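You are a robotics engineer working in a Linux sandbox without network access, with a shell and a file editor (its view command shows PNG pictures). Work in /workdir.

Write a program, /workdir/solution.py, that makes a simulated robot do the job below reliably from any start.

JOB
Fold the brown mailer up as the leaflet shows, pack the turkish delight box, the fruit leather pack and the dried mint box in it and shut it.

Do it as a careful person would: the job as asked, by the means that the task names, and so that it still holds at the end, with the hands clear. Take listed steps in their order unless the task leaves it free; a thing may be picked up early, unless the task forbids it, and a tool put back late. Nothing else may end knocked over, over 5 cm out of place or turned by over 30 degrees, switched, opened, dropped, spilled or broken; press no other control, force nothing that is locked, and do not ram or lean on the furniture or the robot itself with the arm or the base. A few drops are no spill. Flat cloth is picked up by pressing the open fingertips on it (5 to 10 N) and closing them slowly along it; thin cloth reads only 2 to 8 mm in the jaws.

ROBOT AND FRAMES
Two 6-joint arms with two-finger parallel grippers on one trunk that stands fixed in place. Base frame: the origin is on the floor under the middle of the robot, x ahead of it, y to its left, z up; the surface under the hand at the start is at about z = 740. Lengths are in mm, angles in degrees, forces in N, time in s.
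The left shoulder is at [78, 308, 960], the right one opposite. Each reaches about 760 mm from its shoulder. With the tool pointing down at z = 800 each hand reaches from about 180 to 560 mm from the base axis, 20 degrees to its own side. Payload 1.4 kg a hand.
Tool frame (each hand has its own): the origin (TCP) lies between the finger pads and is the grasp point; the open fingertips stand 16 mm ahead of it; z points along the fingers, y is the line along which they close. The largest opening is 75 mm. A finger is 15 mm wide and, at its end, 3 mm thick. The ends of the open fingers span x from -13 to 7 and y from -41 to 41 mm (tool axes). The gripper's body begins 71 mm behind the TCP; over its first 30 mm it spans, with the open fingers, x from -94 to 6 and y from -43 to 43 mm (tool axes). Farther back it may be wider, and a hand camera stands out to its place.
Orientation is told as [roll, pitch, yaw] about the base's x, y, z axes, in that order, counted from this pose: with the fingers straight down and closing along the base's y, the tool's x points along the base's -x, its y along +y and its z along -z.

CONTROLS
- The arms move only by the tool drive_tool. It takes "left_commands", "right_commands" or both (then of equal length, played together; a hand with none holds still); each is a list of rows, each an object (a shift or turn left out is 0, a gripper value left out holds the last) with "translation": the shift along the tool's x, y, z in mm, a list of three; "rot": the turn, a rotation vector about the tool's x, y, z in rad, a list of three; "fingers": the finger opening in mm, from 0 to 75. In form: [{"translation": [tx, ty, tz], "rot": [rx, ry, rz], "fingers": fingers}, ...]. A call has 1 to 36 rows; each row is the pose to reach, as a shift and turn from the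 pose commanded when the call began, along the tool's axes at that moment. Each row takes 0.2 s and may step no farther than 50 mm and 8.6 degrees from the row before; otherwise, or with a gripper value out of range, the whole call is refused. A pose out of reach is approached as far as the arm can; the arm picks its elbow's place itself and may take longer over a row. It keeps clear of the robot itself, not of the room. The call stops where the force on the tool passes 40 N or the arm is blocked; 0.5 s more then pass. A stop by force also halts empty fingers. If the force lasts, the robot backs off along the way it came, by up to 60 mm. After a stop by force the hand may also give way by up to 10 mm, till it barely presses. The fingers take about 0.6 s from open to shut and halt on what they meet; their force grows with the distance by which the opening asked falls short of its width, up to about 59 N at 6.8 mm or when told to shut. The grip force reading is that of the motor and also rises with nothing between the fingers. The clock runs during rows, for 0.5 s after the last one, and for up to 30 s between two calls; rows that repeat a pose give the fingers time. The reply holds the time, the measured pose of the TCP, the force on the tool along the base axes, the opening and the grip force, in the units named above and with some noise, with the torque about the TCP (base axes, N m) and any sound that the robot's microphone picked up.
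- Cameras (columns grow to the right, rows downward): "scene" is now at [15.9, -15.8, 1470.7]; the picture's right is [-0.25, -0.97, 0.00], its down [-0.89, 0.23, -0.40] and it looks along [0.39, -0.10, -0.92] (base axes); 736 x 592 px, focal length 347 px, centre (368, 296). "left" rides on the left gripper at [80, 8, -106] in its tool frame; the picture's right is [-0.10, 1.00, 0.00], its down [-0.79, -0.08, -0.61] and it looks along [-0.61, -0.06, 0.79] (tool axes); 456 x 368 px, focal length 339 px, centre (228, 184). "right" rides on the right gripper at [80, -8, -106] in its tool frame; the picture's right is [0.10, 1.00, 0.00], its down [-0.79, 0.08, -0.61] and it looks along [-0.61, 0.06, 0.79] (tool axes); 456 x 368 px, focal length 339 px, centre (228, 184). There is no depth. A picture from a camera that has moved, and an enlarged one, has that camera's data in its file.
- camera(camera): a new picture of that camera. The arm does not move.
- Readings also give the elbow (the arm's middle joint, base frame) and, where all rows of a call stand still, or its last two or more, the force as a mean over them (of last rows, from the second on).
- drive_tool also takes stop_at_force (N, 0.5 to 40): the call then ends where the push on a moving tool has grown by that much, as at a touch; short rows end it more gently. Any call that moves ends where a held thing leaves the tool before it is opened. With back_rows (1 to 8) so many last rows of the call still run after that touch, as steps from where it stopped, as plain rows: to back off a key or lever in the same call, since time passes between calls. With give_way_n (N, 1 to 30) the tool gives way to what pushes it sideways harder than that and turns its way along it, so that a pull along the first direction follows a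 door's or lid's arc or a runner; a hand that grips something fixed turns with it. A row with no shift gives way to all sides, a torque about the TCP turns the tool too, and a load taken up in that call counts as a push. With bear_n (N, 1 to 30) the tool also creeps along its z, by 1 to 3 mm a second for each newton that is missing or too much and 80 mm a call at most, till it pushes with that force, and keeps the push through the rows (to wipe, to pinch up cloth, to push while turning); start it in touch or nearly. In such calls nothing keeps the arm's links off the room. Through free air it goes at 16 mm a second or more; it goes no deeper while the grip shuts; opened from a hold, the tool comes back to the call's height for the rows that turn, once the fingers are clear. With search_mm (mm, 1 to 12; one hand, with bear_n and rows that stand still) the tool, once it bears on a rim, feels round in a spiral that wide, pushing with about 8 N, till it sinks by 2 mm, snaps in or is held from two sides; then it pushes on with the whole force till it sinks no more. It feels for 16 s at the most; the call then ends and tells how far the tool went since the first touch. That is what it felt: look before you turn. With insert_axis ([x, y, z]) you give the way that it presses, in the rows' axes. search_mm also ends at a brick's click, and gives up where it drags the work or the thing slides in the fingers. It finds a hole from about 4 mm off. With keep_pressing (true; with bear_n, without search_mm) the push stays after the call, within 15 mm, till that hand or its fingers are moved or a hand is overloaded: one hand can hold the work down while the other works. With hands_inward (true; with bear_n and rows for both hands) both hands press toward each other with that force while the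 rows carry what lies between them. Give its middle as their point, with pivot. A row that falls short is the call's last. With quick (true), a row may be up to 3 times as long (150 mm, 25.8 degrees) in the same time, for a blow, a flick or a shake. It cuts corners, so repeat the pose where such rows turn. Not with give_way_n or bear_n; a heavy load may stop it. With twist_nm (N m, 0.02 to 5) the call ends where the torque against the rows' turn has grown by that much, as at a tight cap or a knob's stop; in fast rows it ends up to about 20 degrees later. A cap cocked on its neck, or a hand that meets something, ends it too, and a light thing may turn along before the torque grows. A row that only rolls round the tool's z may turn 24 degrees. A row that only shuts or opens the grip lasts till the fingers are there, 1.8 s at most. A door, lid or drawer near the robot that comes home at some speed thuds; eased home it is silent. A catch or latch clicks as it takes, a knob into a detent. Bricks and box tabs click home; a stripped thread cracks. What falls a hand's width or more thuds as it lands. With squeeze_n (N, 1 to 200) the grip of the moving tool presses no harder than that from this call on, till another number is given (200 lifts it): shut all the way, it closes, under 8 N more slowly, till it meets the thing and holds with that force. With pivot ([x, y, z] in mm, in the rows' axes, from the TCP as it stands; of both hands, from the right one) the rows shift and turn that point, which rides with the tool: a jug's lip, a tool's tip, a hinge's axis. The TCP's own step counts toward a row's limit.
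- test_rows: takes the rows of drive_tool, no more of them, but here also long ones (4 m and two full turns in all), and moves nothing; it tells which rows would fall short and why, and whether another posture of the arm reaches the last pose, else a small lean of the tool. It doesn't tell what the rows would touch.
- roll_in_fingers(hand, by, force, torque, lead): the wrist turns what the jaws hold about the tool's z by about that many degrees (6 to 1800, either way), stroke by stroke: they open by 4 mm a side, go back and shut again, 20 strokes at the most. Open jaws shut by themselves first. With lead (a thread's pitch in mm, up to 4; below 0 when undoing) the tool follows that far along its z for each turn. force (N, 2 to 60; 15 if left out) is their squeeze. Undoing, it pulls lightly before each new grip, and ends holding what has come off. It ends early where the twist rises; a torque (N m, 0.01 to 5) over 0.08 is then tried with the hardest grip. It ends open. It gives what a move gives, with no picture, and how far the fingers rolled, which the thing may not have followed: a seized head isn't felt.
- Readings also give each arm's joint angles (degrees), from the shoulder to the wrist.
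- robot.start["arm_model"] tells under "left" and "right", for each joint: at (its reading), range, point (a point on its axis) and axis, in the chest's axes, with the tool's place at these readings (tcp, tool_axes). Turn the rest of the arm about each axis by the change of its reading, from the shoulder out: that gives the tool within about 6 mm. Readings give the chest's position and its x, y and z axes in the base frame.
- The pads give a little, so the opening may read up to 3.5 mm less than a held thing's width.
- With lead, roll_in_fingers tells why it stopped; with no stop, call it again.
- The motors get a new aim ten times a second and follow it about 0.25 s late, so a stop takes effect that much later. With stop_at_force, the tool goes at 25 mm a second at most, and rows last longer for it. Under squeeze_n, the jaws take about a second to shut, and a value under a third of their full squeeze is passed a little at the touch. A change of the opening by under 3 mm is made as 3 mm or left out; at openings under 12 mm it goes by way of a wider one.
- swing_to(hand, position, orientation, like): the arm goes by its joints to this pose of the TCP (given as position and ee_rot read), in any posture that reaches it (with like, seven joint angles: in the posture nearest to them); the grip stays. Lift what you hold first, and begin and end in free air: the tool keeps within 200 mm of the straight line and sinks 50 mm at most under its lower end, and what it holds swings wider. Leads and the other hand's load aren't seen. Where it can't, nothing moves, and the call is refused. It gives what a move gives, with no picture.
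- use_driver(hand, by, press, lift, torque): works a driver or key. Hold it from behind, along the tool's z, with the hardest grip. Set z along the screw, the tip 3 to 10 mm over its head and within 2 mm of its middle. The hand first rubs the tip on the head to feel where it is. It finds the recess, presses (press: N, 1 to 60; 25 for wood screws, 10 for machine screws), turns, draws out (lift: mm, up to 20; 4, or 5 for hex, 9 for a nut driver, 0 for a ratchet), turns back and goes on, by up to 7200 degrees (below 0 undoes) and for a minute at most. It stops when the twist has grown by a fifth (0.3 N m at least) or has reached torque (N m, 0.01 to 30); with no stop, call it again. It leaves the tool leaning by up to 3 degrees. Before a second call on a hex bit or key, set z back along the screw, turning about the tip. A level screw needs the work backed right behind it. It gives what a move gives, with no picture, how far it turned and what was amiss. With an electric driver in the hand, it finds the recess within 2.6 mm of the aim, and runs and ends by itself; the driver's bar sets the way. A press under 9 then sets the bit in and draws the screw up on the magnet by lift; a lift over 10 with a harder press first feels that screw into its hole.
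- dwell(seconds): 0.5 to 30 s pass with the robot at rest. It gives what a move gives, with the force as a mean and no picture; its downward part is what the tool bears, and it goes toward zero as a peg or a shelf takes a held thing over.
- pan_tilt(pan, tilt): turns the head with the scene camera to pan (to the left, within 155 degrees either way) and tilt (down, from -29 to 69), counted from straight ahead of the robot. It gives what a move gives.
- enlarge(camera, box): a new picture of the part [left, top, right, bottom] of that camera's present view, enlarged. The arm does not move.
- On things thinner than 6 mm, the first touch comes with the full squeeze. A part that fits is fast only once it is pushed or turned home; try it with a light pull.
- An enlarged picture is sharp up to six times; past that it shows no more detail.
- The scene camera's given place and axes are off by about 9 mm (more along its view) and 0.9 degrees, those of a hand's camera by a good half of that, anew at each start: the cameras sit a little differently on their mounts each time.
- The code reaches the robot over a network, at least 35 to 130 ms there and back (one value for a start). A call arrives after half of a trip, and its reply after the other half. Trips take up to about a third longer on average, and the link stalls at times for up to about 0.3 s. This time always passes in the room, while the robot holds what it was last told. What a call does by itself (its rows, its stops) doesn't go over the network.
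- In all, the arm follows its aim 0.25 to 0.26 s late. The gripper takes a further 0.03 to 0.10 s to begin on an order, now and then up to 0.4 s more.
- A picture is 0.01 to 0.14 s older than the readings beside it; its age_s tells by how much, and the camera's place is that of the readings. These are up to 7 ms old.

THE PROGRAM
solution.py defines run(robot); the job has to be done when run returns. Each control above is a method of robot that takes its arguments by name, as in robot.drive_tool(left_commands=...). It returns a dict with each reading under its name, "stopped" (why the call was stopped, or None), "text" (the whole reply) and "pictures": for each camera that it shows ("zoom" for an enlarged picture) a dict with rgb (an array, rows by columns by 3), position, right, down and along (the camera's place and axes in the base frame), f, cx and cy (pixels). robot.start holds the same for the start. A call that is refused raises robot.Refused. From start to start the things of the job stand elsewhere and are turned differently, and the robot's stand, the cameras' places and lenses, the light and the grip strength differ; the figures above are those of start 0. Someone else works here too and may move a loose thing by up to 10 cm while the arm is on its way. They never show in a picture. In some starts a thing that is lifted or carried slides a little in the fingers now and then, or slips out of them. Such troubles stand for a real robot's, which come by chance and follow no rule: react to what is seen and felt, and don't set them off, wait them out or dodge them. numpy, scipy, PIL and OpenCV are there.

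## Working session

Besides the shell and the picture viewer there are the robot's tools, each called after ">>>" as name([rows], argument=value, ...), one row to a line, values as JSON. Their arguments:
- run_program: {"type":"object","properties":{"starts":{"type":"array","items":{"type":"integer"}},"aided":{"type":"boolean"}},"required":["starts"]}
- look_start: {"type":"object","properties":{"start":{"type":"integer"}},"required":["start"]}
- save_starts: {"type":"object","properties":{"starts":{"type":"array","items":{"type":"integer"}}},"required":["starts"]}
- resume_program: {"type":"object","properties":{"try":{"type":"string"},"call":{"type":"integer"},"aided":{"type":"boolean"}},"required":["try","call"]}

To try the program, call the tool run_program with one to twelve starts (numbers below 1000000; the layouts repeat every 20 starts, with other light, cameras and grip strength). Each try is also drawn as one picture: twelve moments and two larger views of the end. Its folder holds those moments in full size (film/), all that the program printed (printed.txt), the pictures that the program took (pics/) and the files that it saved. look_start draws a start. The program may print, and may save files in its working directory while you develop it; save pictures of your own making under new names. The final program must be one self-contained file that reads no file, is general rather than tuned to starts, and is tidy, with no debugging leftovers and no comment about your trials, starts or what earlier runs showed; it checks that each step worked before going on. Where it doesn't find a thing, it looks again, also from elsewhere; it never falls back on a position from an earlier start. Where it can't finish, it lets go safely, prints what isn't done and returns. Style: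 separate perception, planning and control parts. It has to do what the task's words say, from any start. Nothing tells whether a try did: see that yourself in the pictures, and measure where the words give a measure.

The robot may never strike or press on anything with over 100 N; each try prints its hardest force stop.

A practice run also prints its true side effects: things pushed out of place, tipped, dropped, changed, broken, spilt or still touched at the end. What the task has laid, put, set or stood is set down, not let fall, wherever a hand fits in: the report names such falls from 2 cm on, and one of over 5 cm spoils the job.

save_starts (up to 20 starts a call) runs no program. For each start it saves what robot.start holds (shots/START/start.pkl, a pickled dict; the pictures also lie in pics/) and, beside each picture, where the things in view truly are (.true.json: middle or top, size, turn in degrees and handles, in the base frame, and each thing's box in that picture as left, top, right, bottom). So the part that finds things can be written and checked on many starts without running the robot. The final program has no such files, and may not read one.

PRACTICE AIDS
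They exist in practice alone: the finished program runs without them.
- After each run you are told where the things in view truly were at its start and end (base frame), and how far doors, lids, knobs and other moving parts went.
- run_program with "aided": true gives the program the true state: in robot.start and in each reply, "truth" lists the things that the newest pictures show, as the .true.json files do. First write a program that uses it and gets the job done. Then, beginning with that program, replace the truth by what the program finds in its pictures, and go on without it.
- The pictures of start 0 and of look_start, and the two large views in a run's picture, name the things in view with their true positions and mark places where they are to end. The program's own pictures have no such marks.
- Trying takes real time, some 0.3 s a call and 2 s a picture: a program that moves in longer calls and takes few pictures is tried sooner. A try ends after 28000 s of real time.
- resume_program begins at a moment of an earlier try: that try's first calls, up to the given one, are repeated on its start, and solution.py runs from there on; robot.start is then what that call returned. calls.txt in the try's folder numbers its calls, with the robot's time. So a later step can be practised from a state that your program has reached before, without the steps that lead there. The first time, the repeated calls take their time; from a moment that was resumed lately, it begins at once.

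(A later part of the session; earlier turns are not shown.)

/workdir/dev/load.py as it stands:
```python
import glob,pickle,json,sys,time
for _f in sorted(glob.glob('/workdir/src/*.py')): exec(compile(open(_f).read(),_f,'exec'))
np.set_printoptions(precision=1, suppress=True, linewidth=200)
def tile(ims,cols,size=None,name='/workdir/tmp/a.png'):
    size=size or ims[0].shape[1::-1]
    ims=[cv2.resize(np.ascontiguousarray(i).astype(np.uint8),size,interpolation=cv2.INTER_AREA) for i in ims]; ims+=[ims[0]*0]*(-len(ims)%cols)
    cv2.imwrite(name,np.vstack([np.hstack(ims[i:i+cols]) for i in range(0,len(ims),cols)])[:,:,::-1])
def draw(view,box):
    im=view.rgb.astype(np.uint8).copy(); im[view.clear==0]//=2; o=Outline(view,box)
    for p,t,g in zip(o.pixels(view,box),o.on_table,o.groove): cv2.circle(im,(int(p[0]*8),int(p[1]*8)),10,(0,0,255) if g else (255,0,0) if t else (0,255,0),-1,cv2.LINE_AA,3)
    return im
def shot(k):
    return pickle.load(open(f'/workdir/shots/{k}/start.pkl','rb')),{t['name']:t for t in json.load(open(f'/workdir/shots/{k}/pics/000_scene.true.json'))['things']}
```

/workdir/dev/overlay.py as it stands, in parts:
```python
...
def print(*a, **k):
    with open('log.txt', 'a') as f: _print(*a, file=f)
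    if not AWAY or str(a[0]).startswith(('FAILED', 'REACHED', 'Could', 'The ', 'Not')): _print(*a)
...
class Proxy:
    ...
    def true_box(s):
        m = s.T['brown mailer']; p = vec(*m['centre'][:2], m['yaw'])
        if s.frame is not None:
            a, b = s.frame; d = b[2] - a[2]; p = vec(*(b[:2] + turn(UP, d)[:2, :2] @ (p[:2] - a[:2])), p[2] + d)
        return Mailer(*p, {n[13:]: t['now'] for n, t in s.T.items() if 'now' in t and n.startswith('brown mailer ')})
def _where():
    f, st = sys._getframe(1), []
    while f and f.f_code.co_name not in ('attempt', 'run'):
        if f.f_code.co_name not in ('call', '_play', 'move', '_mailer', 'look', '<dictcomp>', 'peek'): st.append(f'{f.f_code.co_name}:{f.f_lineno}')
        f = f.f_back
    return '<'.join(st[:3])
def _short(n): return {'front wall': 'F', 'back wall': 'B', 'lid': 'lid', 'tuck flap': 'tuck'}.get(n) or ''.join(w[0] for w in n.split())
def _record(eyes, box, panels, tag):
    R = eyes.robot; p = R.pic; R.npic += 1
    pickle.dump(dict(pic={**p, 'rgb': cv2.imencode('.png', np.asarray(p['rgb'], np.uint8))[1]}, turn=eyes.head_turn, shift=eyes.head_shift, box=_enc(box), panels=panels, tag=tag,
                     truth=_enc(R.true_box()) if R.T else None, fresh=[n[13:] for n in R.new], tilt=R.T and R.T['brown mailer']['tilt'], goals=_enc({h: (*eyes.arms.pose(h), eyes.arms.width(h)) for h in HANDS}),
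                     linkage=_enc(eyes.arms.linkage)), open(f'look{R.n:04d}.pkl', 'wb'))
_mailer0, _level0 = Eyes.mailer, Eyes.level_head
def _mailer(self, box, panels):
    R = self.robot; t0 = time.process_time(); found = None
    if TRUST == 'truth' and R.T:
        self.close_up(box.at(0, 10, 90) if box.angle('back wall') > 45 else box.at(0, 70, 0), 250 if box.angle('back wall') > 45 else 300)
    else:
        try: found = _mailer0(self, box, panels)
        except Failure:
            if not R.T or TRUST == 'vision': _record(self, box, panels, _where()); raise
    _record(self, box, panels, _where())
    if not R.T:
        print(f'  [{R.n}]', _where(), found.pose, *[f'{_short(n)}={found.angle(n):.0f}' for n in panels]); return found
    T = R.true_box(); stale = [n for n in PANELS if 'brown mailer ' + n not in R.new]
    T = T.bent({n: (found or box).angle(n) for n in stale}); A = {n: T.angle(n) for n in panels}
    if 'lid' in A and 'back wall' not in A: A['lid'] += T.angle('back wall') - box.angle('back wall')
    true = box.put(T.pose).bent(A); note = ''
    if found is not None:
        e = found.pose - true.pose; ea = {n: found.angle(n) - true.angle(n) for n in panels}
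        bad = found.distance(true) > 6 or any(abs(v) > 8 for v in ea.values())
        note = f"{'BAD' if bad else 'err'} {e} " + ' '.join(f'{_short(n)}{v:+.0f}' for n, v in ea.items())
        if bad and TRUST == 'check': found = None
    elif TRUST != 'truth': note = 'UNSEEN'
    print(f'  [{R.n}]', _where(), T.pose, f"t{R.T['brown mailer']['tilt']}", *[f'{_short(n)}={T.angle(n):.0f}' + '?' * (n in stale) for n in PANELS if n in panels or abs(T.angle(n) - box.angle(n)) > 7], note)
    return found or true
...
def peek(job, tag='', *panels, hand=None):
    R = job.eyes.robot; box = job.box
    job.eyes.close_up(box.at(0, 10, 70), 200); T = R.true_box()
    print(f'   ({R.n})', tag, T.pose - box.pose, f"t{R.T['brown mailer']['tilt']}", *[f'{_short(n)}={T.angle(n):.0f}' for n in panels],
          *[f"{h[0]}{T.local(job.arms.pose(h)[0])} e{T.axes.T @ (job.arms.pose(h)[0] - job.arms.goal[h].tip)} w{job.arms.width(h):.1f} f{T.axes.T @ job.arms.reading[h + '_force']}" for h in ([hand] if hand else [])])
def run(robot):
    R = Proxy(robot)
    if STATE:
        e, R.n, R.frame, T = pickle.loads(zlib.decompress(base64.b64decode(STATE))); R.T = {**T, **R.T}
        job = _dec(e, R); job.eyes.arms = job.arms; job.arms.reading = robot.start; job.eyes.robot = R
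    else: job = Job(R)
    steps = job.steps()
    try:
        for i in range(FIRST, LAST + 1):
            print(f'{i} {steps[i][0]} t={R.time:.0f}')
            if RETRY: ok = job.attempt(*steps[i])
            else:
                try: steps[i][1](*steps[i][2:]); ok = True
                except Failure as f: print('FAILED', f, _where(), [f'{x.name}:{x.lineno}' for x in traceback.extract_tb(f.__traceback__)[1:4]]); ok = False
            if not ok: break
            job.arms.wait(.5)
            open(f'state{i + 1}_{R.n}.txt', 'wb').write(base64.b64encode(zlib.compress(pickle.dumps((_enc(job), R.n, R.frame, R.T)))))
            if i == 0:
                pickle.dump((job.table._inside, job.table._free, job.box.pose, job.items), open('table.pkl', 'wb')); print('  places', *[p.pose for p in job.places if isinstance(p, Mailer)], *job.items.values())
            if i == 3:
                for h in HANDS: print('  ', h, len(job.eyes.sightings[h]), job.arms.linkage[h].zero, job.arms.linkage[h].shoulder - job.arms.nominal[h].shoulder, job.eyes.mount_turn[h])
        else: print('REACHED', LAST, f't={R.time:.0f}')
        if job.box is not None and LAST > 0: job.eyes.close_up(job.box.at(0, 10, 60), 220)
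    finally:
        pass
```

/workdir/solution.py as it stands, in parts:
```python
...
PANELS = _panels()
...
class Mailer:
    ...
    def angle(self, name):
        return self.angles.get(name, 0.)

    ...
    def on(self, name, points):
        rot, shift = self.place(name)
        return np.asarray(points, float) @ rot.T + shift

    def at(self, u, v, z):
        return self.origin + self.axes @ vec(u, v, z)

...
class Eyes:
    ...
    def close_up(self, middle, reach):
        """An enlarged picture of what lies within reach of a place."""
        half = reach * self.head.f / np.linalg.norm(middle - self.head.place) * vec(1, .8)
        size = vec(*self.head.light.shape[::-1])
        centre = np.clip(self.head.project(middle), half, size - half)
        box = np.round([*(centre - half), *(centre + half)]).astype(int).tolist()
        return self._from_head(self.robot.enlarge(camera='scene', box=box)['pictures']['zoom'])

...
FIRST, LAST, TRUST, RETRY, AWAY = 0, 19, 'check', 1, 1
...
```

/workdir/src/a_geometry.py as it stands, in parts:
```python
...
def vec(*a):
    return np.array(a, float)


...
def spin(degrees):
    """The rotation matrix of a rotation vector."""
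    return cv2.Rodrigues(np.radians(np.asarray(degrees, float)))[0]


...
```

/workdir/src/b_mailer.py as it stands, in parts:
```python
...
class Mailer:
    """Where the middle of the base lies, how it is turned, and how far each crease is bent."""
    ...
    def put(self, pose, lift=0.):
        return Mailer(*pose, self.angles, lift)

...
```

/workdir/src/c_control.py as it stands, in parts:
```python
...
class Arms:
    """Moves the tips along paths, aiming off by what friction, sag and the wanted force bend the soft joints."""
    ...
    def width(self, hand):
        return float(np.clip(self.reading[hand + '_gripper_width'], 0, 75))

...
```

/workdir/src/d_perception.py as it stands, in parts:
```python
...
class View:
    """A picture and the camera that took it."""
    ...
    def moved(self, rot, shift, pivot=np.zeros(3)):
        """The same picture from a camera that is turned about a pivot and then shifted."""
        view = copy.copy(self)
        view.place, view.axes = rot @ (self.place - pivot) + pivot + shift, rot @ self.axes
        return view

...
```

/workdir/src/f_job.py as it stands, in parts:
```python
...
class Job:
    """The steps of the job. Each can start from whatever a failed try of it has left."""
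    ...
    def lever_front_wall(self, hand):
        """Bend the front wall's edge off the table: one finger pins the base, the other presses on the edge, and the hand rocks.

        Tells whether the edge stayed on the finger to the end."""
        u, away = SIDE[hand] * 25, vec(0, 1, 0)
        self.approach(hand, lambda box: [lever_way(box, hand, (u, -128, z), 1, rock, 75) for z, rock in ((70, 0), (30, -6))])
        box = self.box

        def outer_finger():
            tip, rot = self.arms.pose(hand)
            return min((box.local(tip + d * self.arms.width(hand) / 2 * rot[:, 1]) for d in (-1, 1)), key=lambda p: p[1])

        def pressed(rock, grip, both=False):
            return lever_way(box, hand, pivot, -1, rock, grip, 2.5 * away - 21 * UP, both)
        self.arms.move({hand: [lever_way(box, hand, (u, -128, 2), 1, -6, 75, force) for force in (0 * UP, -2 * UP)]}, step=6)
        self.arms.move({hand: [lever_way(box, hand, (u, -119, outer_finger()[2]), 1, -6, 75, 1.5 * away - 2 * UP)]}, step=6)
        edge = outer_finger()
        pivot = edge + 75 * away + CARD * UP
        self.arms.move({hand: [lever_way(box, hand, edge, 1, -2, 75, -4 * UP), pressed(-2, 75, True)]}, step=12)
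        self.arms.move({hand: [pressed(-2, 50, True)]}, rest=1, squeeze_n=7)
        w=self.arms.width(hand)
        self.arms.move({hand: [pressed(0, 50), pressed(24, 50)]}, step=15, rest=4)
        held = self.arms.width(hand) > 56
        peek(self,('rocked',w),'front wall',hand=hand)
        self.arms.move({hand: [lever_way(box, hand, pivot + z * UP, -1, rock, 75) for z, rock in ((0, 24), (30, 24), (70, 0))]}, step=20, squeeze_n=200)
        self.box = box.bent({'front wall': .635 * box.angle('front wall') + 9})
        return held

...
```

```bash
cd /workdir; python3 - <<'E'
import pickle,glob
for f in sorted(glob.glob('runs/097_start0/look*.pkl'))[::6]:
    d=pickle.load(open(f,'rb')); print(f[-8:],d['tag'][:22],len(d['fresh']),[ ''.join(w[0] for w in n.split()) for n in d['fresh']])
E
ls runs/097_start0/pics | tail -5; ls runs/097_start0/film; grep -c . runs/097_start0/calls.txt
```

```text
0106.pkl slide_blank:1500 16 ['', 'hb', 'i', 'p', 'x', 'row', 'low', 'rwt', 'lwt', 'riw', 'rfe', 'lbe', 'liw', 'lfe', 'rbe', 'bw']
0203.pkl approach:1254<lever_fr 16 ['', 'hb', 'i', 'p', 'x', 'fw', 'lfe', 'low', 'rfe', 'lwt', 'row', 'bw', 'liw', 'lbe', 'rwt', 'rbe']
0253.pkl hold:1326<fold_front_e 16 ['', 'hb', 'i', 'p', 'x', 'fw', 'rfe', 'row', 'rwt', 'riw', 'rbe', 'bw', 'lfe', 'liw', 'low', 'lwt']
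0289.pkl fold_front_ear:1625 16 ['', 'hb', 'i', 'p', 'x', 'lfe', 'fw', 'low', 'lwt', 'lbe', 'liw', 'rfe', 'bw', 'riw', 'rwt', 'row']
0335.pkl take_stock:1238 13 ['', 'hb', 'i', 'p', 'x', 'riw', 'rwt', 'liw', 'lwt', 'lfe', 'row', 'rfe', 'low']
0362.pkl unhold:1345<raise_back 16 ['', 'hb', 'i', 'p', 'x', 'riw', 'rwt', 'liw', 'lwt', 'row', 'lfe', 'rfe', 'low', 'lbe', 'rbe', 'fw']
0401.pkl hold:1330<crease_side: 16 ['', 'hb', 'i', 'p', 'x', 'rfe', 'fw', 'rwt', 'riw', 'row', 'rbe', 'bw', 'rlw', 'l', 'lfe', 'llw']
0464.pkl take_stock:1238 16 ['', 'hb', 'i', 'p', 'x', 'llw', 'rlw', 'tf', 'lwt', 'rwt', 'low', 'lfe', 'liw', 'lbe', 'row', 'rfe']
0505.pkl fold_wing:1731 16 ['', 'hb', 'i', 'p', 'x', 'fw', 'rwt', 'riw', 'row', 'rbe', 'bw', 'rlw', 'l', 'lfe', 'liw', 'lwt']
0533.pkl fold_wing:1731 16 ['', 'hb', 'i', 'p', 'x', 'lfe', 'fw', 'liw', 'lwt', 'low', 'lbe', 'llw', 'bw', 'l', 'riw', 'rwt']
0571.pkl shut_lid:1778 16 ['', 'hb', 'i', 'p', 'x', 'rlw', 'llw', 'rwt', 'lwt', 'row', 'riw', 'low', 'rbe', 'lfe', 'liw', 'lbe']
624_zoom.png
640_zoom.json
640_zoom.png
642_zoom.json
642_zoom.png
00_0s.png
01_45s.png
02_79s.png
03_133s.png
04_214s.png
05_325s.png
06_400s.png
07_553s.png
08_776s.png
09_1010s.png
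10_1122s.png
11_1284s.png
591
```

```bash
cd /workdir; cat > dev/looks.py <<'E'
exec(open('/workdir/dev/load.py').read())
def M(e): return Mailer(*e[1])
def load(f):
    d=pickle.load(open(f,'rb')); p=dict(d['pic']); p['rgb']=cv2.imdecode(p['rgb'],1); v=View(p)
    d['view']=v.moved(spin(d['turn']),d['shift'],v.place); d['box']=M(d['box']); d['truth']=d['truth'] and M(d['truth']); return d
E
python3 - <<'E'
exec(open('/workdir/dev/looks.py').read())
ims=[load(f'/workdir/runs/097_start0/look{n:04d}.pkl')['view'].rgb for n in (248,317,394,513,566,589)]
print([i.shape for i in ims]); tile([i[60:-60,80:-80] for i in ims],3,(480,390))
E
```

```text
[(592, 736, 3), (592, 736, 3), (592, 736, 3), (592, 736, 3), (592, 736, 3), (592, 736, 3)]
```

View /workdir/tmp/a.png

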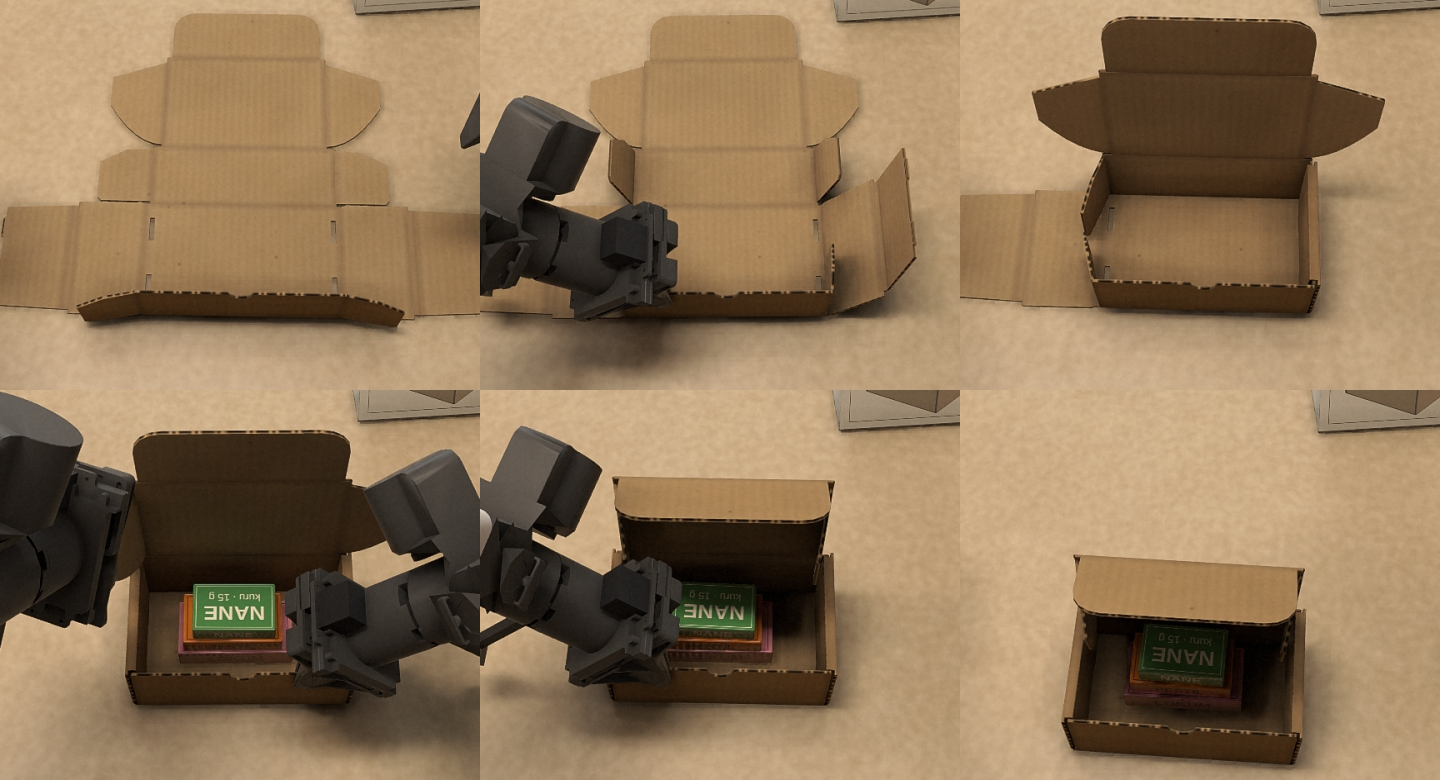

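```bash
cd /workdir; head -3 runs/097_start0/calls.txt | cut -c1-150; cat > mk.sh <<'E'
#!/bin/bash
# mk.sh                                   : the final program
# mk.sh first last trust retry [try[:first[:last]] ...] : with the development overlay; resumes from those tries' states
cd /workdir; cat src/*.py > solution.py
if [ -n "$1" ]; then
 cat dev/overlay.py >> solution.py; echo "FIRST, LAST, TRUST, RETRY, AWAY = $1, $2, '$3', $4, ${AWAY:-0}" >> solution.py
 echo "STATES = {}" >> solution.py
 for a in "${@:5}"; do IFS=: read t f l <<< "$a"; f=${f:-$1}; l=${l:-$2}
  s=$(ls runs/$t/state${f}_*.txt | head -1); n=${s##*_}; n=${n%.txt}
  tm=$(python3 -c "
import re,sys
for x in open('runs/$t/calls.txt'):
    m=re.findall(r'[\d.]+',x)
    if m and m[0]=='$n': print([y for y in m[1:] if '.' in y][0].rstrip('.')); break")
  echo "STATES[$tm] = $f, $l, b'$(cat $s)'" >> solution.py; echo "resume runs/$t call $n (t=$tm)"; done
 [ -f dev/patch.py ] && cat dev/patch.py >> solution.py
fi
python3 -m py_compile solution.py
E
python3 - <<'E'
def sub(f,a,b):
    s=open(f).read(); assert s.count(a)==1,(f,a,s.count(a)); open(f,'w').write(s.replace(a,b))
o='dev/overlay.py'
sub(o,'''    R = Proxy(robot)
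    if STATE:
''','''    global FIRST, LAST
    R = Proxy(robot)
    if STATES:
        FIRST, LAST, STATE = STATES[min(STATES, key=lambda t: abs(t - robot.start['time_s']))]
''')
sub(o,'''    _record(self, box, panels, _where())
    if not R.T:
''','''    _complete(self, box, panels)
    _record(self, box, panels, _where())
    if not R.T:
''')
sub(o,'''_mailer0, _level0 =''','''def _complete(eyes, box, panels):
    R = eyes.robot
    if not R.T: return
    pic, new = R.pic, dict(R.new)
    for _ in range(2):
        stale = [n for n in panels if n != 'base' and 'brown mailer ' + n not in new]
        if not stale: break
        eyes.close_up(R.true_box().on(stale[0], PANELS[stale[0]].outline.mean(0)), 120); new.update(R.new)
    R.pic, R.new = pic, new
_mailer0, _level0 =''')
sub(o,'''    job.eyes.close_up(box.at(0, 10, 70), 200); T = R.true_box()
''','''    job.eyes.close_up(box.at(0, 10, 70), 200); _complete(job.eyes, box, panels); T = R.true_box()
''')
sub(o,'''*[f'{_short(n)}={T.angle(n):.0f}' for n in panels],
''','''*[f'{_short(n)}={T.angle(n):.0f}' + '?' * ('brown mailer ' + n not in R.new) for n in panels],
''')
sub(o,"if f.f_code.co_name not in ('call', '_play', 'move', '_mailer', 'look', '<dictcomp>', 'peek'): st.append(f'{f.f_code.co_name}:{f.f_lineno}')","if f.f_code.co_name not in ('call', '_play', 'move', '_mailer', 'look', '<dictcomp>', '<genexpr>', 'peek', 'approach', 'travel'): st.append(f'{f.f_code.co_name}:{f.f_lineno}')")
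sub(o,"return '<'.join(st[:3])","return '<'.join(st[:2])")
E
grep -n "def close_lid" -A32 dev/f_fold.py | cut -c1-200 | head -90
```

```text
1 2.6 s drive_tool
2 4.0 s pan_tilt
3 4.0 s camera
357:def close_lid(A,D,M,h='left'):
358-    L=lambda t: D.look(t,hands=[h],P=(0,20,100),half=170); W=lambda *a,**k: corner_way(M,h,*a,u=20,**k)
359-    P=W(28,100,lift=45,wider=26); A.move({h:A.swing(h,P._replace(tip=P.tip+M.axes@vec(0,38,35)))}); L('over')
360-    A.move({h:[W(15,100,lift=12,wider=24)._replace(rot=P.rot)]},step=15); L('near')
361-    A.move({h:[W(28,100,wider=8,push=1.5)]},step=12); L('on')
362-    A.move({h:[W(38,108,push=2),W(48,113,push=2.5)]},step=10); L(48)
363-    for a in (57,63,70): A.move({h:[W(a,113,push=3)]},step=8); L(a)
364-def fold_wings(A,D,M):
365-    L=lambda t: D.look(t,hands=[],P=(0,20,120),half=170)
366-    G={h:Grasp(h,h+' lid wing',(SIDE[h]*114,185),SIDE[h]*20,SIDE[h]) for h in HANDS}; W=lambda h,a,back=0,grip=0,f=0: (lambda t,r: Way(t-back*r[:,2],r,grip,-f*UP))(*grasp_pose(M.bent({h+' lid wing
367-    A.move({h:A.swing(h,W(h,0,70,50)._replace(tip=W(h,0,70).tip+50*UP),W(h,0,45,50)) for h in HANDS},squeeze_n=200); miss={h:A.goal[h].tip-A.tip(h) for h in HANDS}
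368-    A.move({h:[W(h,0,0,g)._replace(tip=W(h,0).tip+miss[h]) for g in (50,0)]+[W(h,0,f=3)] for h in HANDS},step=15,rest=2); print([A.width(h) for h in HANDS]); L('pinched')
369-    for h in HANDS:
370-        o=OTHER[h]; K=A.goal[o]; inward=-SIDE[h]*M.axes[:,0]
371-        A.move({h:[W(h,a,f=2) for a in range(15,91,15)]},step=20); A.robot.dwell(seconds=3); L('bent')
372-        A.move({h:[W(h,70),W(h,50),W(h,50,0,30),W(h,50,0,30),W(h,45,50,30)]},step=20)
373-        A.move({h:A.swing(h,wing_way(M,h,85,15,30))+[wing_way(M,h,36,8,30)]})
374-        for *p,f in ((28,26,16,0),(8,36,10,2.5),(-12,36,6,4),(-28,26,4,3)):
375-            A.move({h:[wing_way(M,h,*p,force=(-f,0,0))],o:[K._replace(force=K.force-f*inward)]},step=12); L(p)
376-        soft(A,{h:[wing_way(M,h,-28,3,-3)],o:[K]},step=8,rest=3); A.move({h:[wing_way(M,h,-28,3,-3,force=(0,-3,0))]}); L('flat'); print(A.width(h))
377-    def go(a,*P,**k): A.move({h:[wing_way(M.bent({'lid':a}),h,*p)._replace(force=-3*UP*(p[1]<4)) for p in P] for h in HANDS},**k)
378-    for a in (18,34,50): go(a,(-28,3,-3),step=12)
379-    A.robot.dwell(seconds=5); L('tilted'); go(24,(-28,3,-3),step=12)
380-    go(24,(-26,20,4),(-10,40,10),(30,40,20),(80,40,20,200),step=15); L('free')
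381:def close_lid(A,D,M,h='left'):
382-    L=lambda t: D.look(t,hands=[h],P=(0,20,100),half=170); W=lambda *a,f=0,**k: corner_way(M,h,*a,u=25,**k)._replace(force=-f*UP); t=M.angle('lid')
383-    A.move({h:A.swing(h,W(t,104,lift=70,wider=12),W(t,104,lift=35,wider=12))}); L('over')
384-    A.move({h:[W(t,104,wider=4)]},step=12); L('on')
385-    A.move({h:[W(t+10,110,f=2.5),W(48,113,f=3)]},step=10); L(48)
386-    for a in (57,63,70): A.move({h:[W(a,113,f=3)]},step=8); L(a)
387-    o=OTHER[h]; s=SIDE[o]; R=M.tool((-s*.5,0,-1),(s,0,0)); P=lambda a,up=0,f=0,l=205: Way(M.bent({'lid':a}).on('lid',vec(s*48,l,-2-up)),R,0,-f*UP)
388-    A.move({o:A.swing(o,P(70,70),P(70,25))}); A.move({o:[P(70),P(70,f=3.5)]},step=8); L('second')
389-    A.move({h:[W(70,113,wider=22),W(70,113,wider=22,lift=60),W(70,113,wider=22,lift=80)._replace(tip=M.at(-170,-80,190))]},step=15); L('first off')
390-    for a,f in ((80,4),(90,5),(90,12)): A.move({o:[P(a,f=f)]},step=6,rest=2); D.look((a,f),hands=[o],P=(0,20,100),half=170)
391-    A.robot.dwell(seconds=4); A.move({o:[P(90,f=3),P(90,10),P(90,25),P(90,70)]},step=6); L('end')
392:def close_lid(A,D,M,h='left'):
393-    L=lambda t: D.look(t,hands=[h],P=(0,20,100),half=170); W=lambda *a,f=0,**k: corner_way(M,h,*a,u=5,**k)._replace(force=-f*UP); t=M.angle('lid'); s=SIDE[h]
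394-    A.move({h:A.swing(h,W(t,104,lift=70,wider=12),W(t,104,lift=35,wider=12))}); L('over')
395-    A.move({h:[W(t,104,wider=4)]},step=12); L('on')
396-    A.move({h:[W(t+10,110,f=2.5),W(48,113,f=3)]},step=10); L(48)
397-    for a in (56,61,66): A.move({h:[W(a,113,f=3)]},step=8); L(a)
398-    def P(a,back,grip,f,up=0):
399-        R=turn(M.axes[:,0],back)@M.tool((-s*sin(20),0,-cos(20)),(s,0,0)); y=R[:,1]*np.sign(R[:,1]@M.axes[:,1])
400-        return Way(M.bent({'lid':a}).on('lid',vec(s*5,231.8-36,-1.5))-grip/2*y+up*UP,R,grip,-f*UP)
401-    A.move({h:[P(67,20,50,3),P(70,5,58,3)]},step=8); L('flap off')
402-    for a,f in ((80,4),(90,5),(90,12)): A.move({h:[P(a,0,60,f)]},step=6,rest=2); L((a,f))
403-    A.robot.dwell(seconds=4); A.move({h:[P(90,0,60,3),P(90,0,60,0,10),P(90,0,60,0,25),P(90,0,60,0,80)]},step=6); L('end')
404-def crease_flap(A,D,M,h='left',lid=-60,to=143):
405-    s=SIDE[h]; g=Grasp(h,'tuck flap',(s*30,270),-s*38,s); tip,rot=grasp_pose(M,g); out=M.place(g.panel)[0]@PANELS[g.panel].out
406-    A.move({h:A.swing(h,Way(tip+55*out-20*rot[:,2],rot,50))},squeeze_n=200); miss=A.goal[h].tip-A.tip(h)
407-    A.move({h:[Way(tip+miss,rot,50),Way(tip+miss,rot,0)]},step=15,rest=2); held(A,h)
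408-    S=lambda a: M.bent({'tuck flap':a,'lid':lid*min(1,a/110)}); W=lambda a: Way(*grasp_pose(S(a),g),0,-(2+6*min(1,a/110))*UP)
409-    A.move({h:[W(a) for a in np.linspace(15,to,9)]},step=20); A.robot.dwell(seconds=5); D.look('held',hands=[h],P=(0,60,120),half=150)
410-    N=M.bent({'tuck flap':72,'lid':14}); carry(A,g,between(S(to),M.bent({'tuck flap':80,'lid':-10}),6)+[N],2); A.robot.dwell(seconds=3); D.look('back',hands=[h],P=(0,60,120),half=150)
411-    carry(A,g,[M.bent({'tuck flap':78,'lid':2})],1); release(A,h,30)
412-def crease_wings(A,D,M):
413-    L=lambda t: D.look(t,hands=[],P=(0,20,120),half=170)
414-    G={h:Grasp(h,h+' lid wing',(SIDE[h]*114,185),SIDE[h]*20,SIDE[h]) for h in HANDS}; W=lambda h,a,back=0,grip=0,f=0: (lambda t,r: Way(t-back*r[:,2],r,grip,-f*UP))(*grasp_pose(M.bent({h+' lid wing
415-    A.move({h:A.swing(h,W(h,0,70,50)._replace(tip=W(h,0,70).tip+50*UP),W(h,0,45,50)) for h in HANDS},squeeze_n=200); miss={h:A.goal[h].tip-A.tip(h) for h in HANDS}
416-    A.move({h:[W(h,0,0,g)._replace(tip=W(h,0).tip+miss[h]) for g in (50,0)] for h in HANDS},step=15,rest=2); print([A.width(h) for h in HANDS])
417-    A.move({h:[W(h,a,f=3) for a in range(15,91,15)] for h in HANDS},step=20); A.robot.dwell(seconds=4); L('bent')
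418-    A.move({h:[W(h,70),W(h,50),W(h,50,0,30),W(h,50,0,30),W(h,45,50,30)] for h in HANDS},step=20)
419-def tuck_wings(A,D,M,to=56,bent=100):
420-    L=lambda t: D.look(t,P=(0,20,120),half=170); t0=M.angle('lid')
421-    def W(h,lid,wing,off=0,down=0):
422-        s=SIDE[h]; N=M.bent({'lid':lid,h+' lid wing':wing}); n=N.place(h+' lid wing')[0][:,2]
423-        return Way(N.on(h+' lid wing',vec(s*(81.7+33),197,-2-off)),M.tool((-s*cos(25),0,-sin(25)),(0,-1,0)),0,(off==0)*n*max(0,wing-50)*.11-down*UP)
424-    A.move({h:A.swing(h,W(h,t0,60,70),W(h,t0,50,20)) for h in HANDS}); L('near')
--
460:def close_lid(A,D,M,h='left'):
461-    L=lambda t: D.look(t,hands=[h],P=(0,20,100),half=170); W=lambda *a,**k: corner_way(M,h,*a,**k); t=M.angle('lid'); b=M.angle('tuck flap'); s=SIDE[h]
462-    A.move({h:A.swing(h,W(t,b,lift=70,wider=12),W(t,b,lift=35,wider=12))}); L('over')
463-    A.move({h:[W(t,b,wider=4)]},step=12); L('on')
464-    for p,f in (((t+8,b+12),3),((t+16,b+28),4),((46,113),4)): A.move({h:[W(*p,f=f)]},step=10); L(p)
465-    for a in (56,61,66): A.move({h:[W(a,113,f=4)]},step=8); L(a)
466-    def P(a,back,grip,f,up=0):
467-        R=turn(M.axes[:,0],back)@M.tool((-s*sin(20),0,-cos(20)),(s,0,0)); y=R[:,1]*np.sign(R[:,1]@M.axes[:,1])
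468-        return Way(M.bent({'lid':a}).on('lid',vec(s*5,231.8-28,-1.5))-grip/2*y+up*UP,R,grip,-f*UP)
469-    A.move({h:[P(67,28,48,4),P(70,5,58,4)]},step=8); L('flap off')
470-    for a,f in ((80,5),(90,6),(90,12)): A.move({h:[P(a,0,60,f)]},step=6,rest=2); L((a,f))
471-    A.robot.dwell(seconds=4); A.move({h:[P(90,0,60,3),P(90,0,60,0,10),P(90,0,60,0,25),P(90,0,60,0,80)]},step=6); L('end')
472-def corner_way(M,h,lid,flap,dl=30,df=38,lift=0,wider=0,f=0,u=5,side=25,most=10):
473-    s=SIDE[h]; N=M.bent({'lid':lid,'tuck flap':flap}); n=N.place('lid')[0][:,2]
474-    a,b=N.on('lid',vec(s*u,231.8-dl,-1.5)),N.on('tuck flap',vec(s*u,231.8+df,-1.5)); out=M.axes[:,0]*s
475-    y=unit(a-b)
476-    if y[2]<-sin(most): y=cos(most)*M.axes[:,1]-sin(most)*UP
477-    w=(a-b)@n/(y@n); z=unit(np.cross(M.axes[:,0],y)); z*=-np.sign(z[2])
478-    return Way(b+w/2*y-lift*z,tool_axes(cos(side)*z-sin(side)*out,out),min(75,w+wider),-f*UP)
479-def fold_wing(A,D,M,h,to=120,down=12):
480-    s=SIDE[h]; o=OTHER[h]; n=h+' lid wing'; L=lambda t: D.look(t,hands=[h],P=(0,20,120),half=170); K=A.goal[o]._replace(force=-down*UP); inward=-s*M.axes[:,0]
```

```bash
cd /workdir; python3 - <<'E'
def sub(f,a,b):
    s=open(f).read(); assert s.count(a)==1,(f,a,s.count(a)); open(f,'w').write(s.replace(a,b))
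j='src/f_job.py'
import re
s=open(j).read(); s=re.sub(r" +peek\(.*\n","",s); s=s.replace("        w=self.arms.width(hand)\n",""); open(j,'w').write(s)
E
cat > dev/patch.py <<'E'
# peek after every move inside the named steps
WATCH = {'shut_lid': lambda L: ('lid', 'tuck flap', 'left lid wing', 'right lid wing'),
         'lock_side': lambda L: [L['hand'] + n for n in (' outer wall', ' wall top', ' inner wall', ' front ear', ' back ear')] + ['back wall', 'front wall']}
_move0 = Arms.move
def _move(self, paths, *a, **k):
    f = sys._getframe(1)
    try: _move0(self, paths, *a, **k)
    finally:
        if f.f_code.co_name in WATCH:
            L = f.f_locals; peek(L['self'], f.f_lineno, *WATCH[f.f_code.co_name](L), hand=L.get('hand'))
Arms.move = _move
E
AWAY=1 ./mk.sh 19 19 truth 0 097_start0 097_start7:10:10 097_start5:12:12
```

```text
resume runs/097_start0 call 567 (t=1233.4)
resume runs/097_start7 call 274 (t=552.5)
resume runs/097_start5 call 378 (t=766.0)
```

>>> resume_program(try="runs/097_start0", call=567, aided=true)

```text
start 0: the program ran to its end; ended at 1285 s after 40 calls; force stops 0; side effects: none; picture: runs/098_start0/film.png
truly, at the start (base frame, mm): brown mailer middle [317.0, -238.0, 741.0], turned -83.0 degrees; turkish delight box middle [453.0, 137.0, 751.0], turned -158.0 degrees; brown mailer inside top [321.0, -238.0, 743.0], turned -83.0 degrees; fruit leather pack middle [398.0, -13.0, 749.0], turned 68.0 degrees; dried mint box middle [286.0, 123.0, 749.0], turned -118.0 degrees; brown mailer front wall middle [229.0, -248.0, 741.0], turned to 0.0 degrees (shut 90.0, open 0.0); brown mailer back wall middle [406.0, -228.0, 741.0], turned to -0.0 degrees (shut 90.0, open 0.0); brown mailer right outer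 wall middle [332.0, -363.0, 741.0], turned to -0.0 degrees (shut 90.0, open 0.0); brown mailer left outer wall middle [302.0, -113.0, 741.0], turned to -0.0 degrees (shut 90.0, open 0.0); brown mailer right front ear middle [244.0, -363.0, 741.0], turned to -0.0 degrees (shut 90.0, open 0.0); brown mailer left front ear middle [217.0, -134.0, 741.0], turned to -0.0 degrees (shut 90.0, open 0.0); brown mailer right back ear middle [418.0, -342.0, 741.0], turned to 0.0 degrees (shut 90.0, open 0.0); brown mailer left back ear middle [391.0, -114.0, 741.0], turned to 0.0 degrees (shut 90.0, open 0.0); brown mailer right wall top middle [336.0, -399.0, 741.0], turned to 0.0 degrees (shut 90.0, open 0.0); brown mailer left wall top middle [298.0, -77.0, 741.0], turned to 0.0 degrees (shut 90.0, open 0.0); brown mailer lid middle [492.0, -218.0, 741.0], turned to -0.0 degrees (shut 90.0, open 0.0)
truly, at the end (base frame, mm): brown mailer middle [395.0, 12.0, 741.0], turned -92.0 degrees; brown mailer right wall top middle [392.0, -78.0, 807.0], turned to 79.4 degrees (shut 90.0, open 0.0); brown mailer left wall top middle [399.0, 102.0, 807.0], turned to 80.5 degrees (shut 90.0, open 0.0); brown mailer right outer wall middle [392.0, -82.0, 774.0], turned to 89.7 degrees (shut 90.0, open 0.0); brown mailer left outer wall middle [399.0, 105.0, 774.0], turned to 89.6 degrees (shut 90.0, open 0.0); brown mailer right inner wall middle [392.0, -75.0, 776.0], turned to 99.8 degrees (shut 90.0, open 0.0); brown mailer left inner wall middle [399.0, 98.0, 776.0], turned to 98.8 degrees (shut 90.0, open 0.0); brown mailer right lid wing middle [393.0, -66.0, 780.0], turned to 99.3 degrees (shut 90.0, open 0.0); brown mailer left lid wing middle [400.0, 90.0, 781.0], turned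 to 99.5 degrees (shut 90.0, open 0.0); brown mailer lid middle [396.0, 12.0, 804.0], turned to 91.3 degrees (shut 90.0, open 0.0); brown mailer front wall middle [339.0, 14.0, 774.0], turned to 89.2 degrees (shut 90.0, open 0.0); brown mailer tuck flap middle [342.0, 14.0, 773.0], turned to 88.3 degrees (shut 90.0, open 0.0); brown mailer back wall middle [451.0, 9.0, 774.0], turned to 91.1 degrees (shut 90.0, open 0.0); mailer leaflet middle [738.0, -309.0, 873.0], turned -85.0 degrees
truly, parts that move: brown mailer front wall turns from 90 (shut) to 0 (open) degrees: 0 at the start, 0 to 147 on the way, 89.2 at the end; brown mailer back wall turns from 90 (shut) to 0 (open) degrees: -0 at the start, -4.2 to 91.2 on the way, 91.1 at the end; brown mailer right outer wall turns from 90 (shut) to 0 (open) degrees: -0 at the start, -0.6 to 90.5 on the way, 89.7 at the end; brown mailer left outer wall turns from 90 (shut) to 0 (open) degrees: -0 at the start, -7.4 to 90.5 on the way, 89.6 at the end; brown mailer right front ear turns from 90 (shut) to 0 (open) degrees: -0 at the start, -24.4 to 138.4 on the way, 89.5 at the end; brown mailer left front ear turns from 90 (shut) to 0 (open) degrees: -0 at the start, -24.4 to 138.5 on the way, 89.5 at the end; brown mailer right back ear turns from 90 (shut) to 0 (open) degrees: 0 at the start, 0 to 123.5 on the way, 89.5 at the end; brown mailer left back ear turns from 90 (shut) to 0 (open) degrees: 0 at the start, 0 to 123.3 on the way, 89.5 at the end
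REACHED 19 t=1285
```

>>> resume_program(try="runs/097_start7", call=274, aided=true)

```text
start 7: the program ran to its end; ended at 641 s after 62 calls; force stops 0; side effects: none; picture: runs/099_start7/film.png
truly, at the start (base frame, mm): brown mailer middle [322.0, -32.0, 741.0], turned -76.0 degrees; turkish delight box middle [512.0, 265.0, 751.0], turned 23.0 degrees; brown mailer inside top [326.0, -31.0, 743.0], turned -76.0 degrees; fruit leather pack middle [563.0, 176.0, 749.0], turned 8.0 degrees; dried mint box middle [366.0, 329.0, 749.0], turned 113.0 degrees; brown mailer right outer wall middle [352.0, -155.0, 741.0], turned to -0.0 degrees (shut 90.0, open 0.0); brown mailer front wall middle [236.0, -53.0, 741.0], turned to 0.0 degrees (shut 90.0, open 0.0); brown mailer back wall middle [409.0, -11.0, 741.0], turned to -0.0 degrees (shut 90.0, open 0.0); brown mailer right front ear middle [265.0, -165.0, 741.0], turned to -0.0 degrees (shut 90.0, open 0.0); brown mailer right back ear middle [435.0, -123.0, 741.0], turned to 0.0 degrees (shut 90.0, open 0.0); brown mailer right wall top middle [361.0, -189.0, 741.0], turned to 0.0 degrees (shut 90.0, open 0.0); brown mailer right inner wall middle [369.0, -224.0, 741.0], turned to 0.0 degrees (shut 90.0, open 0.0); brown mailer left outer wall middle [293.0, 90.0, 741.0], turned to -0.0 degrees (shut 90.0, open 0.0); brown mailer left inner wall middle [276.0, 159.0, 741.0], turned to 0.0 degrees (shut 90.0, open 0.0); brown mailer left front ear middle [210.0, 59.0, 741.0], turned to -0.0 degrees (shut 90.0, open 0.0); brown mailer left back ear middle [380.0, 100.0, 741.0], turned to 0.0 degrees (shut 90.0, open 0.0)
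truly, at the end (base frame, mm): brown mailer middle [349.0, 17.0, 741.0], turned -89.0 degrees; turkish delight box middle [476.0, 397.0, 751.0], turned -89.0 degrees; brown mailer inside top [353.0, 17.0, 743.0], turned -89.0 degrees; fruit leather pack middle [313.0, 456.0, 749.0], turned -29.0 degrees; dried mint box middle [397.0, 397.0, 749.0], turned 91.0 degrees; brown mailer right lid wing middle [415.0, -88.0, 861.0], turned to 1.1 degrees (shut 90.0, open 0.0); brown mailer left lid wing middle [411.0, 124.0, 861.0], turned to 1.2 degrees (shut 90.0, open 0.0); brown mailer left inner wall middle [345.0, 214.0, 742.0], turned to 0.1 degrees (shut 90.0, open 0.0); brown mailer right wall top middle [350.0, -73.0, 807.0], turned to 80.6 degrees (shut 90.0, open 0.0); brown mailer left wall top middle [346.0, 179.0, 742.0], turned to 0.2 degrees (shut 90.0, open 0.0); brown mailer right outer wall middle [350.0, -76.0, 774.0], turned to 89.6 degrees (shut 90.0, open 0.0); brown mailer left front ear middle [314.0, 111.0, 774.0], turned to 80.7 degrees (shut 90.0, open 0.0); brown mailer right front ear middle [317.0, -73.0, 774.0], turned to 89.5 degrees (shut 90.0, open 0.0); brown mailer left back ear middle [382.0, 116.0, 774.0], turned to 71.4 degrees (shut 90.0, open 0.0); brown mailer right inner wall middle [350.0, -69.0, 776.0], turned to 98.7 degrees (shut 90.0, open 0.0); brown mailer left outer wall middle [347.0, 143.0, 742.0], turned to 0.1 degrees (shut 90.0, open 0.0)
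truly, parts that move: brown mailer right outer wall turns from 90 (shut) to 0 (open) degrees: -0 at the start, -3.4 to 90.5 on the way, 89.6 at the end; brown mailer front wall turns from 90 (shut) to 0 (open) degrees: 0 at the start, 0 to 146.5 on the way, 87.7 at the end; brown mailer back wall turns from 90 (shut) to 0 (open) degrees: -0 at the start, -11.3 to 85.9 on the way, 85.9 at the end; brown mailer right front ear turns from 90 (shut) to 0 (open) degrees: -0 at the start, -23 to 138 on the way, 89.5 at the end; brown mailer right back ear turns from 90 (shut) to 0 (open) degrees: 0 at the start, 0 to 124.5 on the way, 89.5 at the end; brown mailer right wall top turns from 90 (shut) to 0 (open) degrees: 0 at the start, -0.1 to 81 on the way, 80.6 at the end; brown mailer right inner wall turns from 90 (shut) to 0 (open) degrees: 0 at the start, 0 to 124.1 on the way, 98.7 at the end; brown mailer left outer wall turns from 90 (shut) to 0 (open) degrees: -0 at the start, -0 to 0.8 on the way, 0.1 at the end
REACHED 10 t=641
```

```bash
cd /workdir; ls -d runs/09[89]* runs/10*; cat runs/098*/log.txt runs/099*/log.txt | cut -c1-220
```

```text
runs/098_start0
runs/099_start7
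19 shut the lid t=1233
  [572] unhold:1345<shut_lid:1771 [390.2  -4.9 -90.8] t0 F=97? lwt=80 rbe=90 rwt=80 
  [575] shut_lid:1772 [390.2  -4.9 -90.8] t0 lid=5? tuck=60? lwt=80 rbe=90 rwt=80 
  [577] shut_lid:1774 [390.2  -4.9 -90.8] t0 lwt=80 rbe=90 rwt=80 
   (579) 1776 [0. 0. 0.] t0 lid=1 tuck=64 llw=100 rlw=100 r[  4.9  32.8 199.8] e[-0.1  1.7  6.7] w66.2 f[-1.6  1.8  1.2]
   (581) 1777 [0. 0. 0.] t0 lid=3 tuck=102 llw=100 rlw=100 r[  6.3  28.4 163.5] e[ 1.3  9.1 -0.2] w50.4 f[-0.1 -0.2  0.3]
   (583) 1778 [0. 0. 0.] t0 lid=14 tuck=115 llw=100 rlw=99 r[  5.6  15.6 143.5] e[0.6 5.1 8.2] w46.1 f[0.9 0.8 4.1]
   (585) 1780 [0. 0. 0.] t0 lid=26 tuck=115 llw=100 rlw=99 r[  5.8   1.6 133. ] e[0.8 4.2 9.2] w46.1 f[-0.4 -1.   5. ]
   (587) 1780 [2. 1. 0.] t0 lid=39 tuck=115 llw=100 rlw=99 r[  6.6 -11.  119.6] e[0.6 4.2 9.6] w46.4 f[ 0.3 -0.3  2.8]
   (589) 1780 [ 8.  2. -1.] t0 lid=49 tuck=115 llw=100 rlw=99 r[  6.1 -18.2 108.6] e[-1.5  8.3  8.7] w46.4 f[ 0.6 -1.1  2.9]
   (591) 1780 [11.  2. -1.] t0 lid=55 tuck=115 llw=100 rlw=99 r[  5.3 -23.5 100.4] e[-2.5  9.   8.7] w46.1 f[-0.3 -1.8  2.7]
   (593) 1780 [15.   2.1 -1. ] t0 lid=62 tuck=115 llw=100 rlw=99 r[  5.3 -27.6  90.3] e[-2.7 11.1  6.9] w46.1 f[ 0.  -0.3  2.2]
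   (595) 1781 [10.  1. -1.] t0 lid=68 tuck=104 llw=100 rlw=99 r[  3.6 -43.6  91.5] e[-3.5  5.6  2.4] w66.2 f[-0.5  0.6  1.1]
   (597) 1782 [10.  1. -1.] t0 lid=91 tuck=88 llw=100 rlw=99 r[  7.8 -50.8  65.7] e[ 0.7  3.4 -3.1] w65.9 f[-0.1 -0.7 13.9]
   (600) 1784 [10.  1. -1.] t0 lid=91 tuck=88 llw=100 rlw=99 r[  3.3 -49.9 157.8] e[-3.8  4.2  9.1] w65.9 f[ 0.4 -0.2  0.2]
  [605] shut_lid:1788 [400.2  -3.9 -91.8] t0 lid=90? lwt=80 rbe=90 rwt=79 
REACHED 19 t=1285
10 raise the back wall and lock the right side t=552
  [277] unhold:1345<raise_back_wall:1662 [345.    1.9 -88.9] t0 F=87 
  [279] pin:1349<raise_back_wall:1663 [345.    1.9 -88.9] t0 
  [294] raise_back_wall:1678<lock_side:1685 [342.    3.9 -88.9] t0 lid=0 
   (299) 1690 [0. 0. 0.] t0 row=90 rwt=16 riw=71 rfe=90 rbe=90 B=84? F=87? r[74.3 42.2 70.2] e[ 2.1 10.2  8.2] w50.5 f[2.4 1.2 0.8]
   (303) 1691 [-0.  3. -1.] t0 row=90 rwt=55 riw=124 rfe=90 rbe=90 B=84? F=87? r[92.2 45.5 44.9] e[-0.1 11.9 11.4] w8.1 f[-1.5  0.  -0.1]
   (307) 1696 [-0.  2.  0.] t0 row=90 rwt=50 riw=123 rfe=90 rbe=90 B=85 F=87? r[91.6 47.  38.3] e[-0.4  3.1  0.4] w12.4 f[-0.8 -0.1  4.9]
   (311) 1699 [-0.  2.  0.] t0 row=90 rwt=54 riw=121 rfe=90 rbe=90 B=85 F=87? r[92.  43.8 26.6] e[  0.4  -3.3 -11.7] w12.2 f[-1.8  0.9  6.1]
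   (315) 1699 [-0.  2.  0.] t0 row=90 rwt=65 riw=115 rfe=90 rbe=90 B=85? F=87? r[93.2 43.7 26. ] e[ 1.2 -0.1 -0.6] w8.9 f[-1.2  0.7 17.5]
   (319) 1699 [-0.  2.  0.] t0 row=90 rwt=76 riw=104 rfe=90 rbe=90 B=85? F=87? r[96.2 40.9 22.4] e[ 3.  -2.8 -3.6] w9.2 f[-0.6 -1.5 23. ]
    320 heard: click, click
   (323) 1699 [-0.  2.  0.] t0 row=90 rwt=81 riw=99 rfe=90 rbe=90 B=85? F=87? r[96.  41.  22.2] e[-0.1  0.  -0.2] w9.2 f[-2.1 -1.8 24.8]
   (328) 1704 [-0.  2.  0.] t1 row=90 rwt=81 riw=99 rfe=90 rbe=90? B=85 F=87? r[101.8   2.9 117.9] e[-0.2  3.   2.9] w23.8 f[-0.5  1.2  0. ]
  [334] lock_side:1711 [343.    3.9 -88.9] t0 lid=-2? row=90 rwt=81 riw=99 
REACHED 10 t=641ls: cannot access 'runs/10*': No such file or directory
```

```bash
cd /workdir; sed -i 's/PANELS\[stale\[0\]\].outline.mean(0)), 120)/PANELS[stale[0]].outline.mean(0)), 14)/; s/    for _ in range(2):\n        stale/XX/' dev/overlay.py; cat >> dev/patch.py <<'E'
OFF = vec(-5, 0, 0)
_look0 = Job.look
def _look(self, *a, **k):
    box = _look0(self, *a, **k); self.box = box.put(box.pose + OFF); return self.box
Job.look = _look
E
./mk.sh 19 19 truth 0 097_start0
```

```text
resume runs/097_start0 call 567 (t=1233.4)
```

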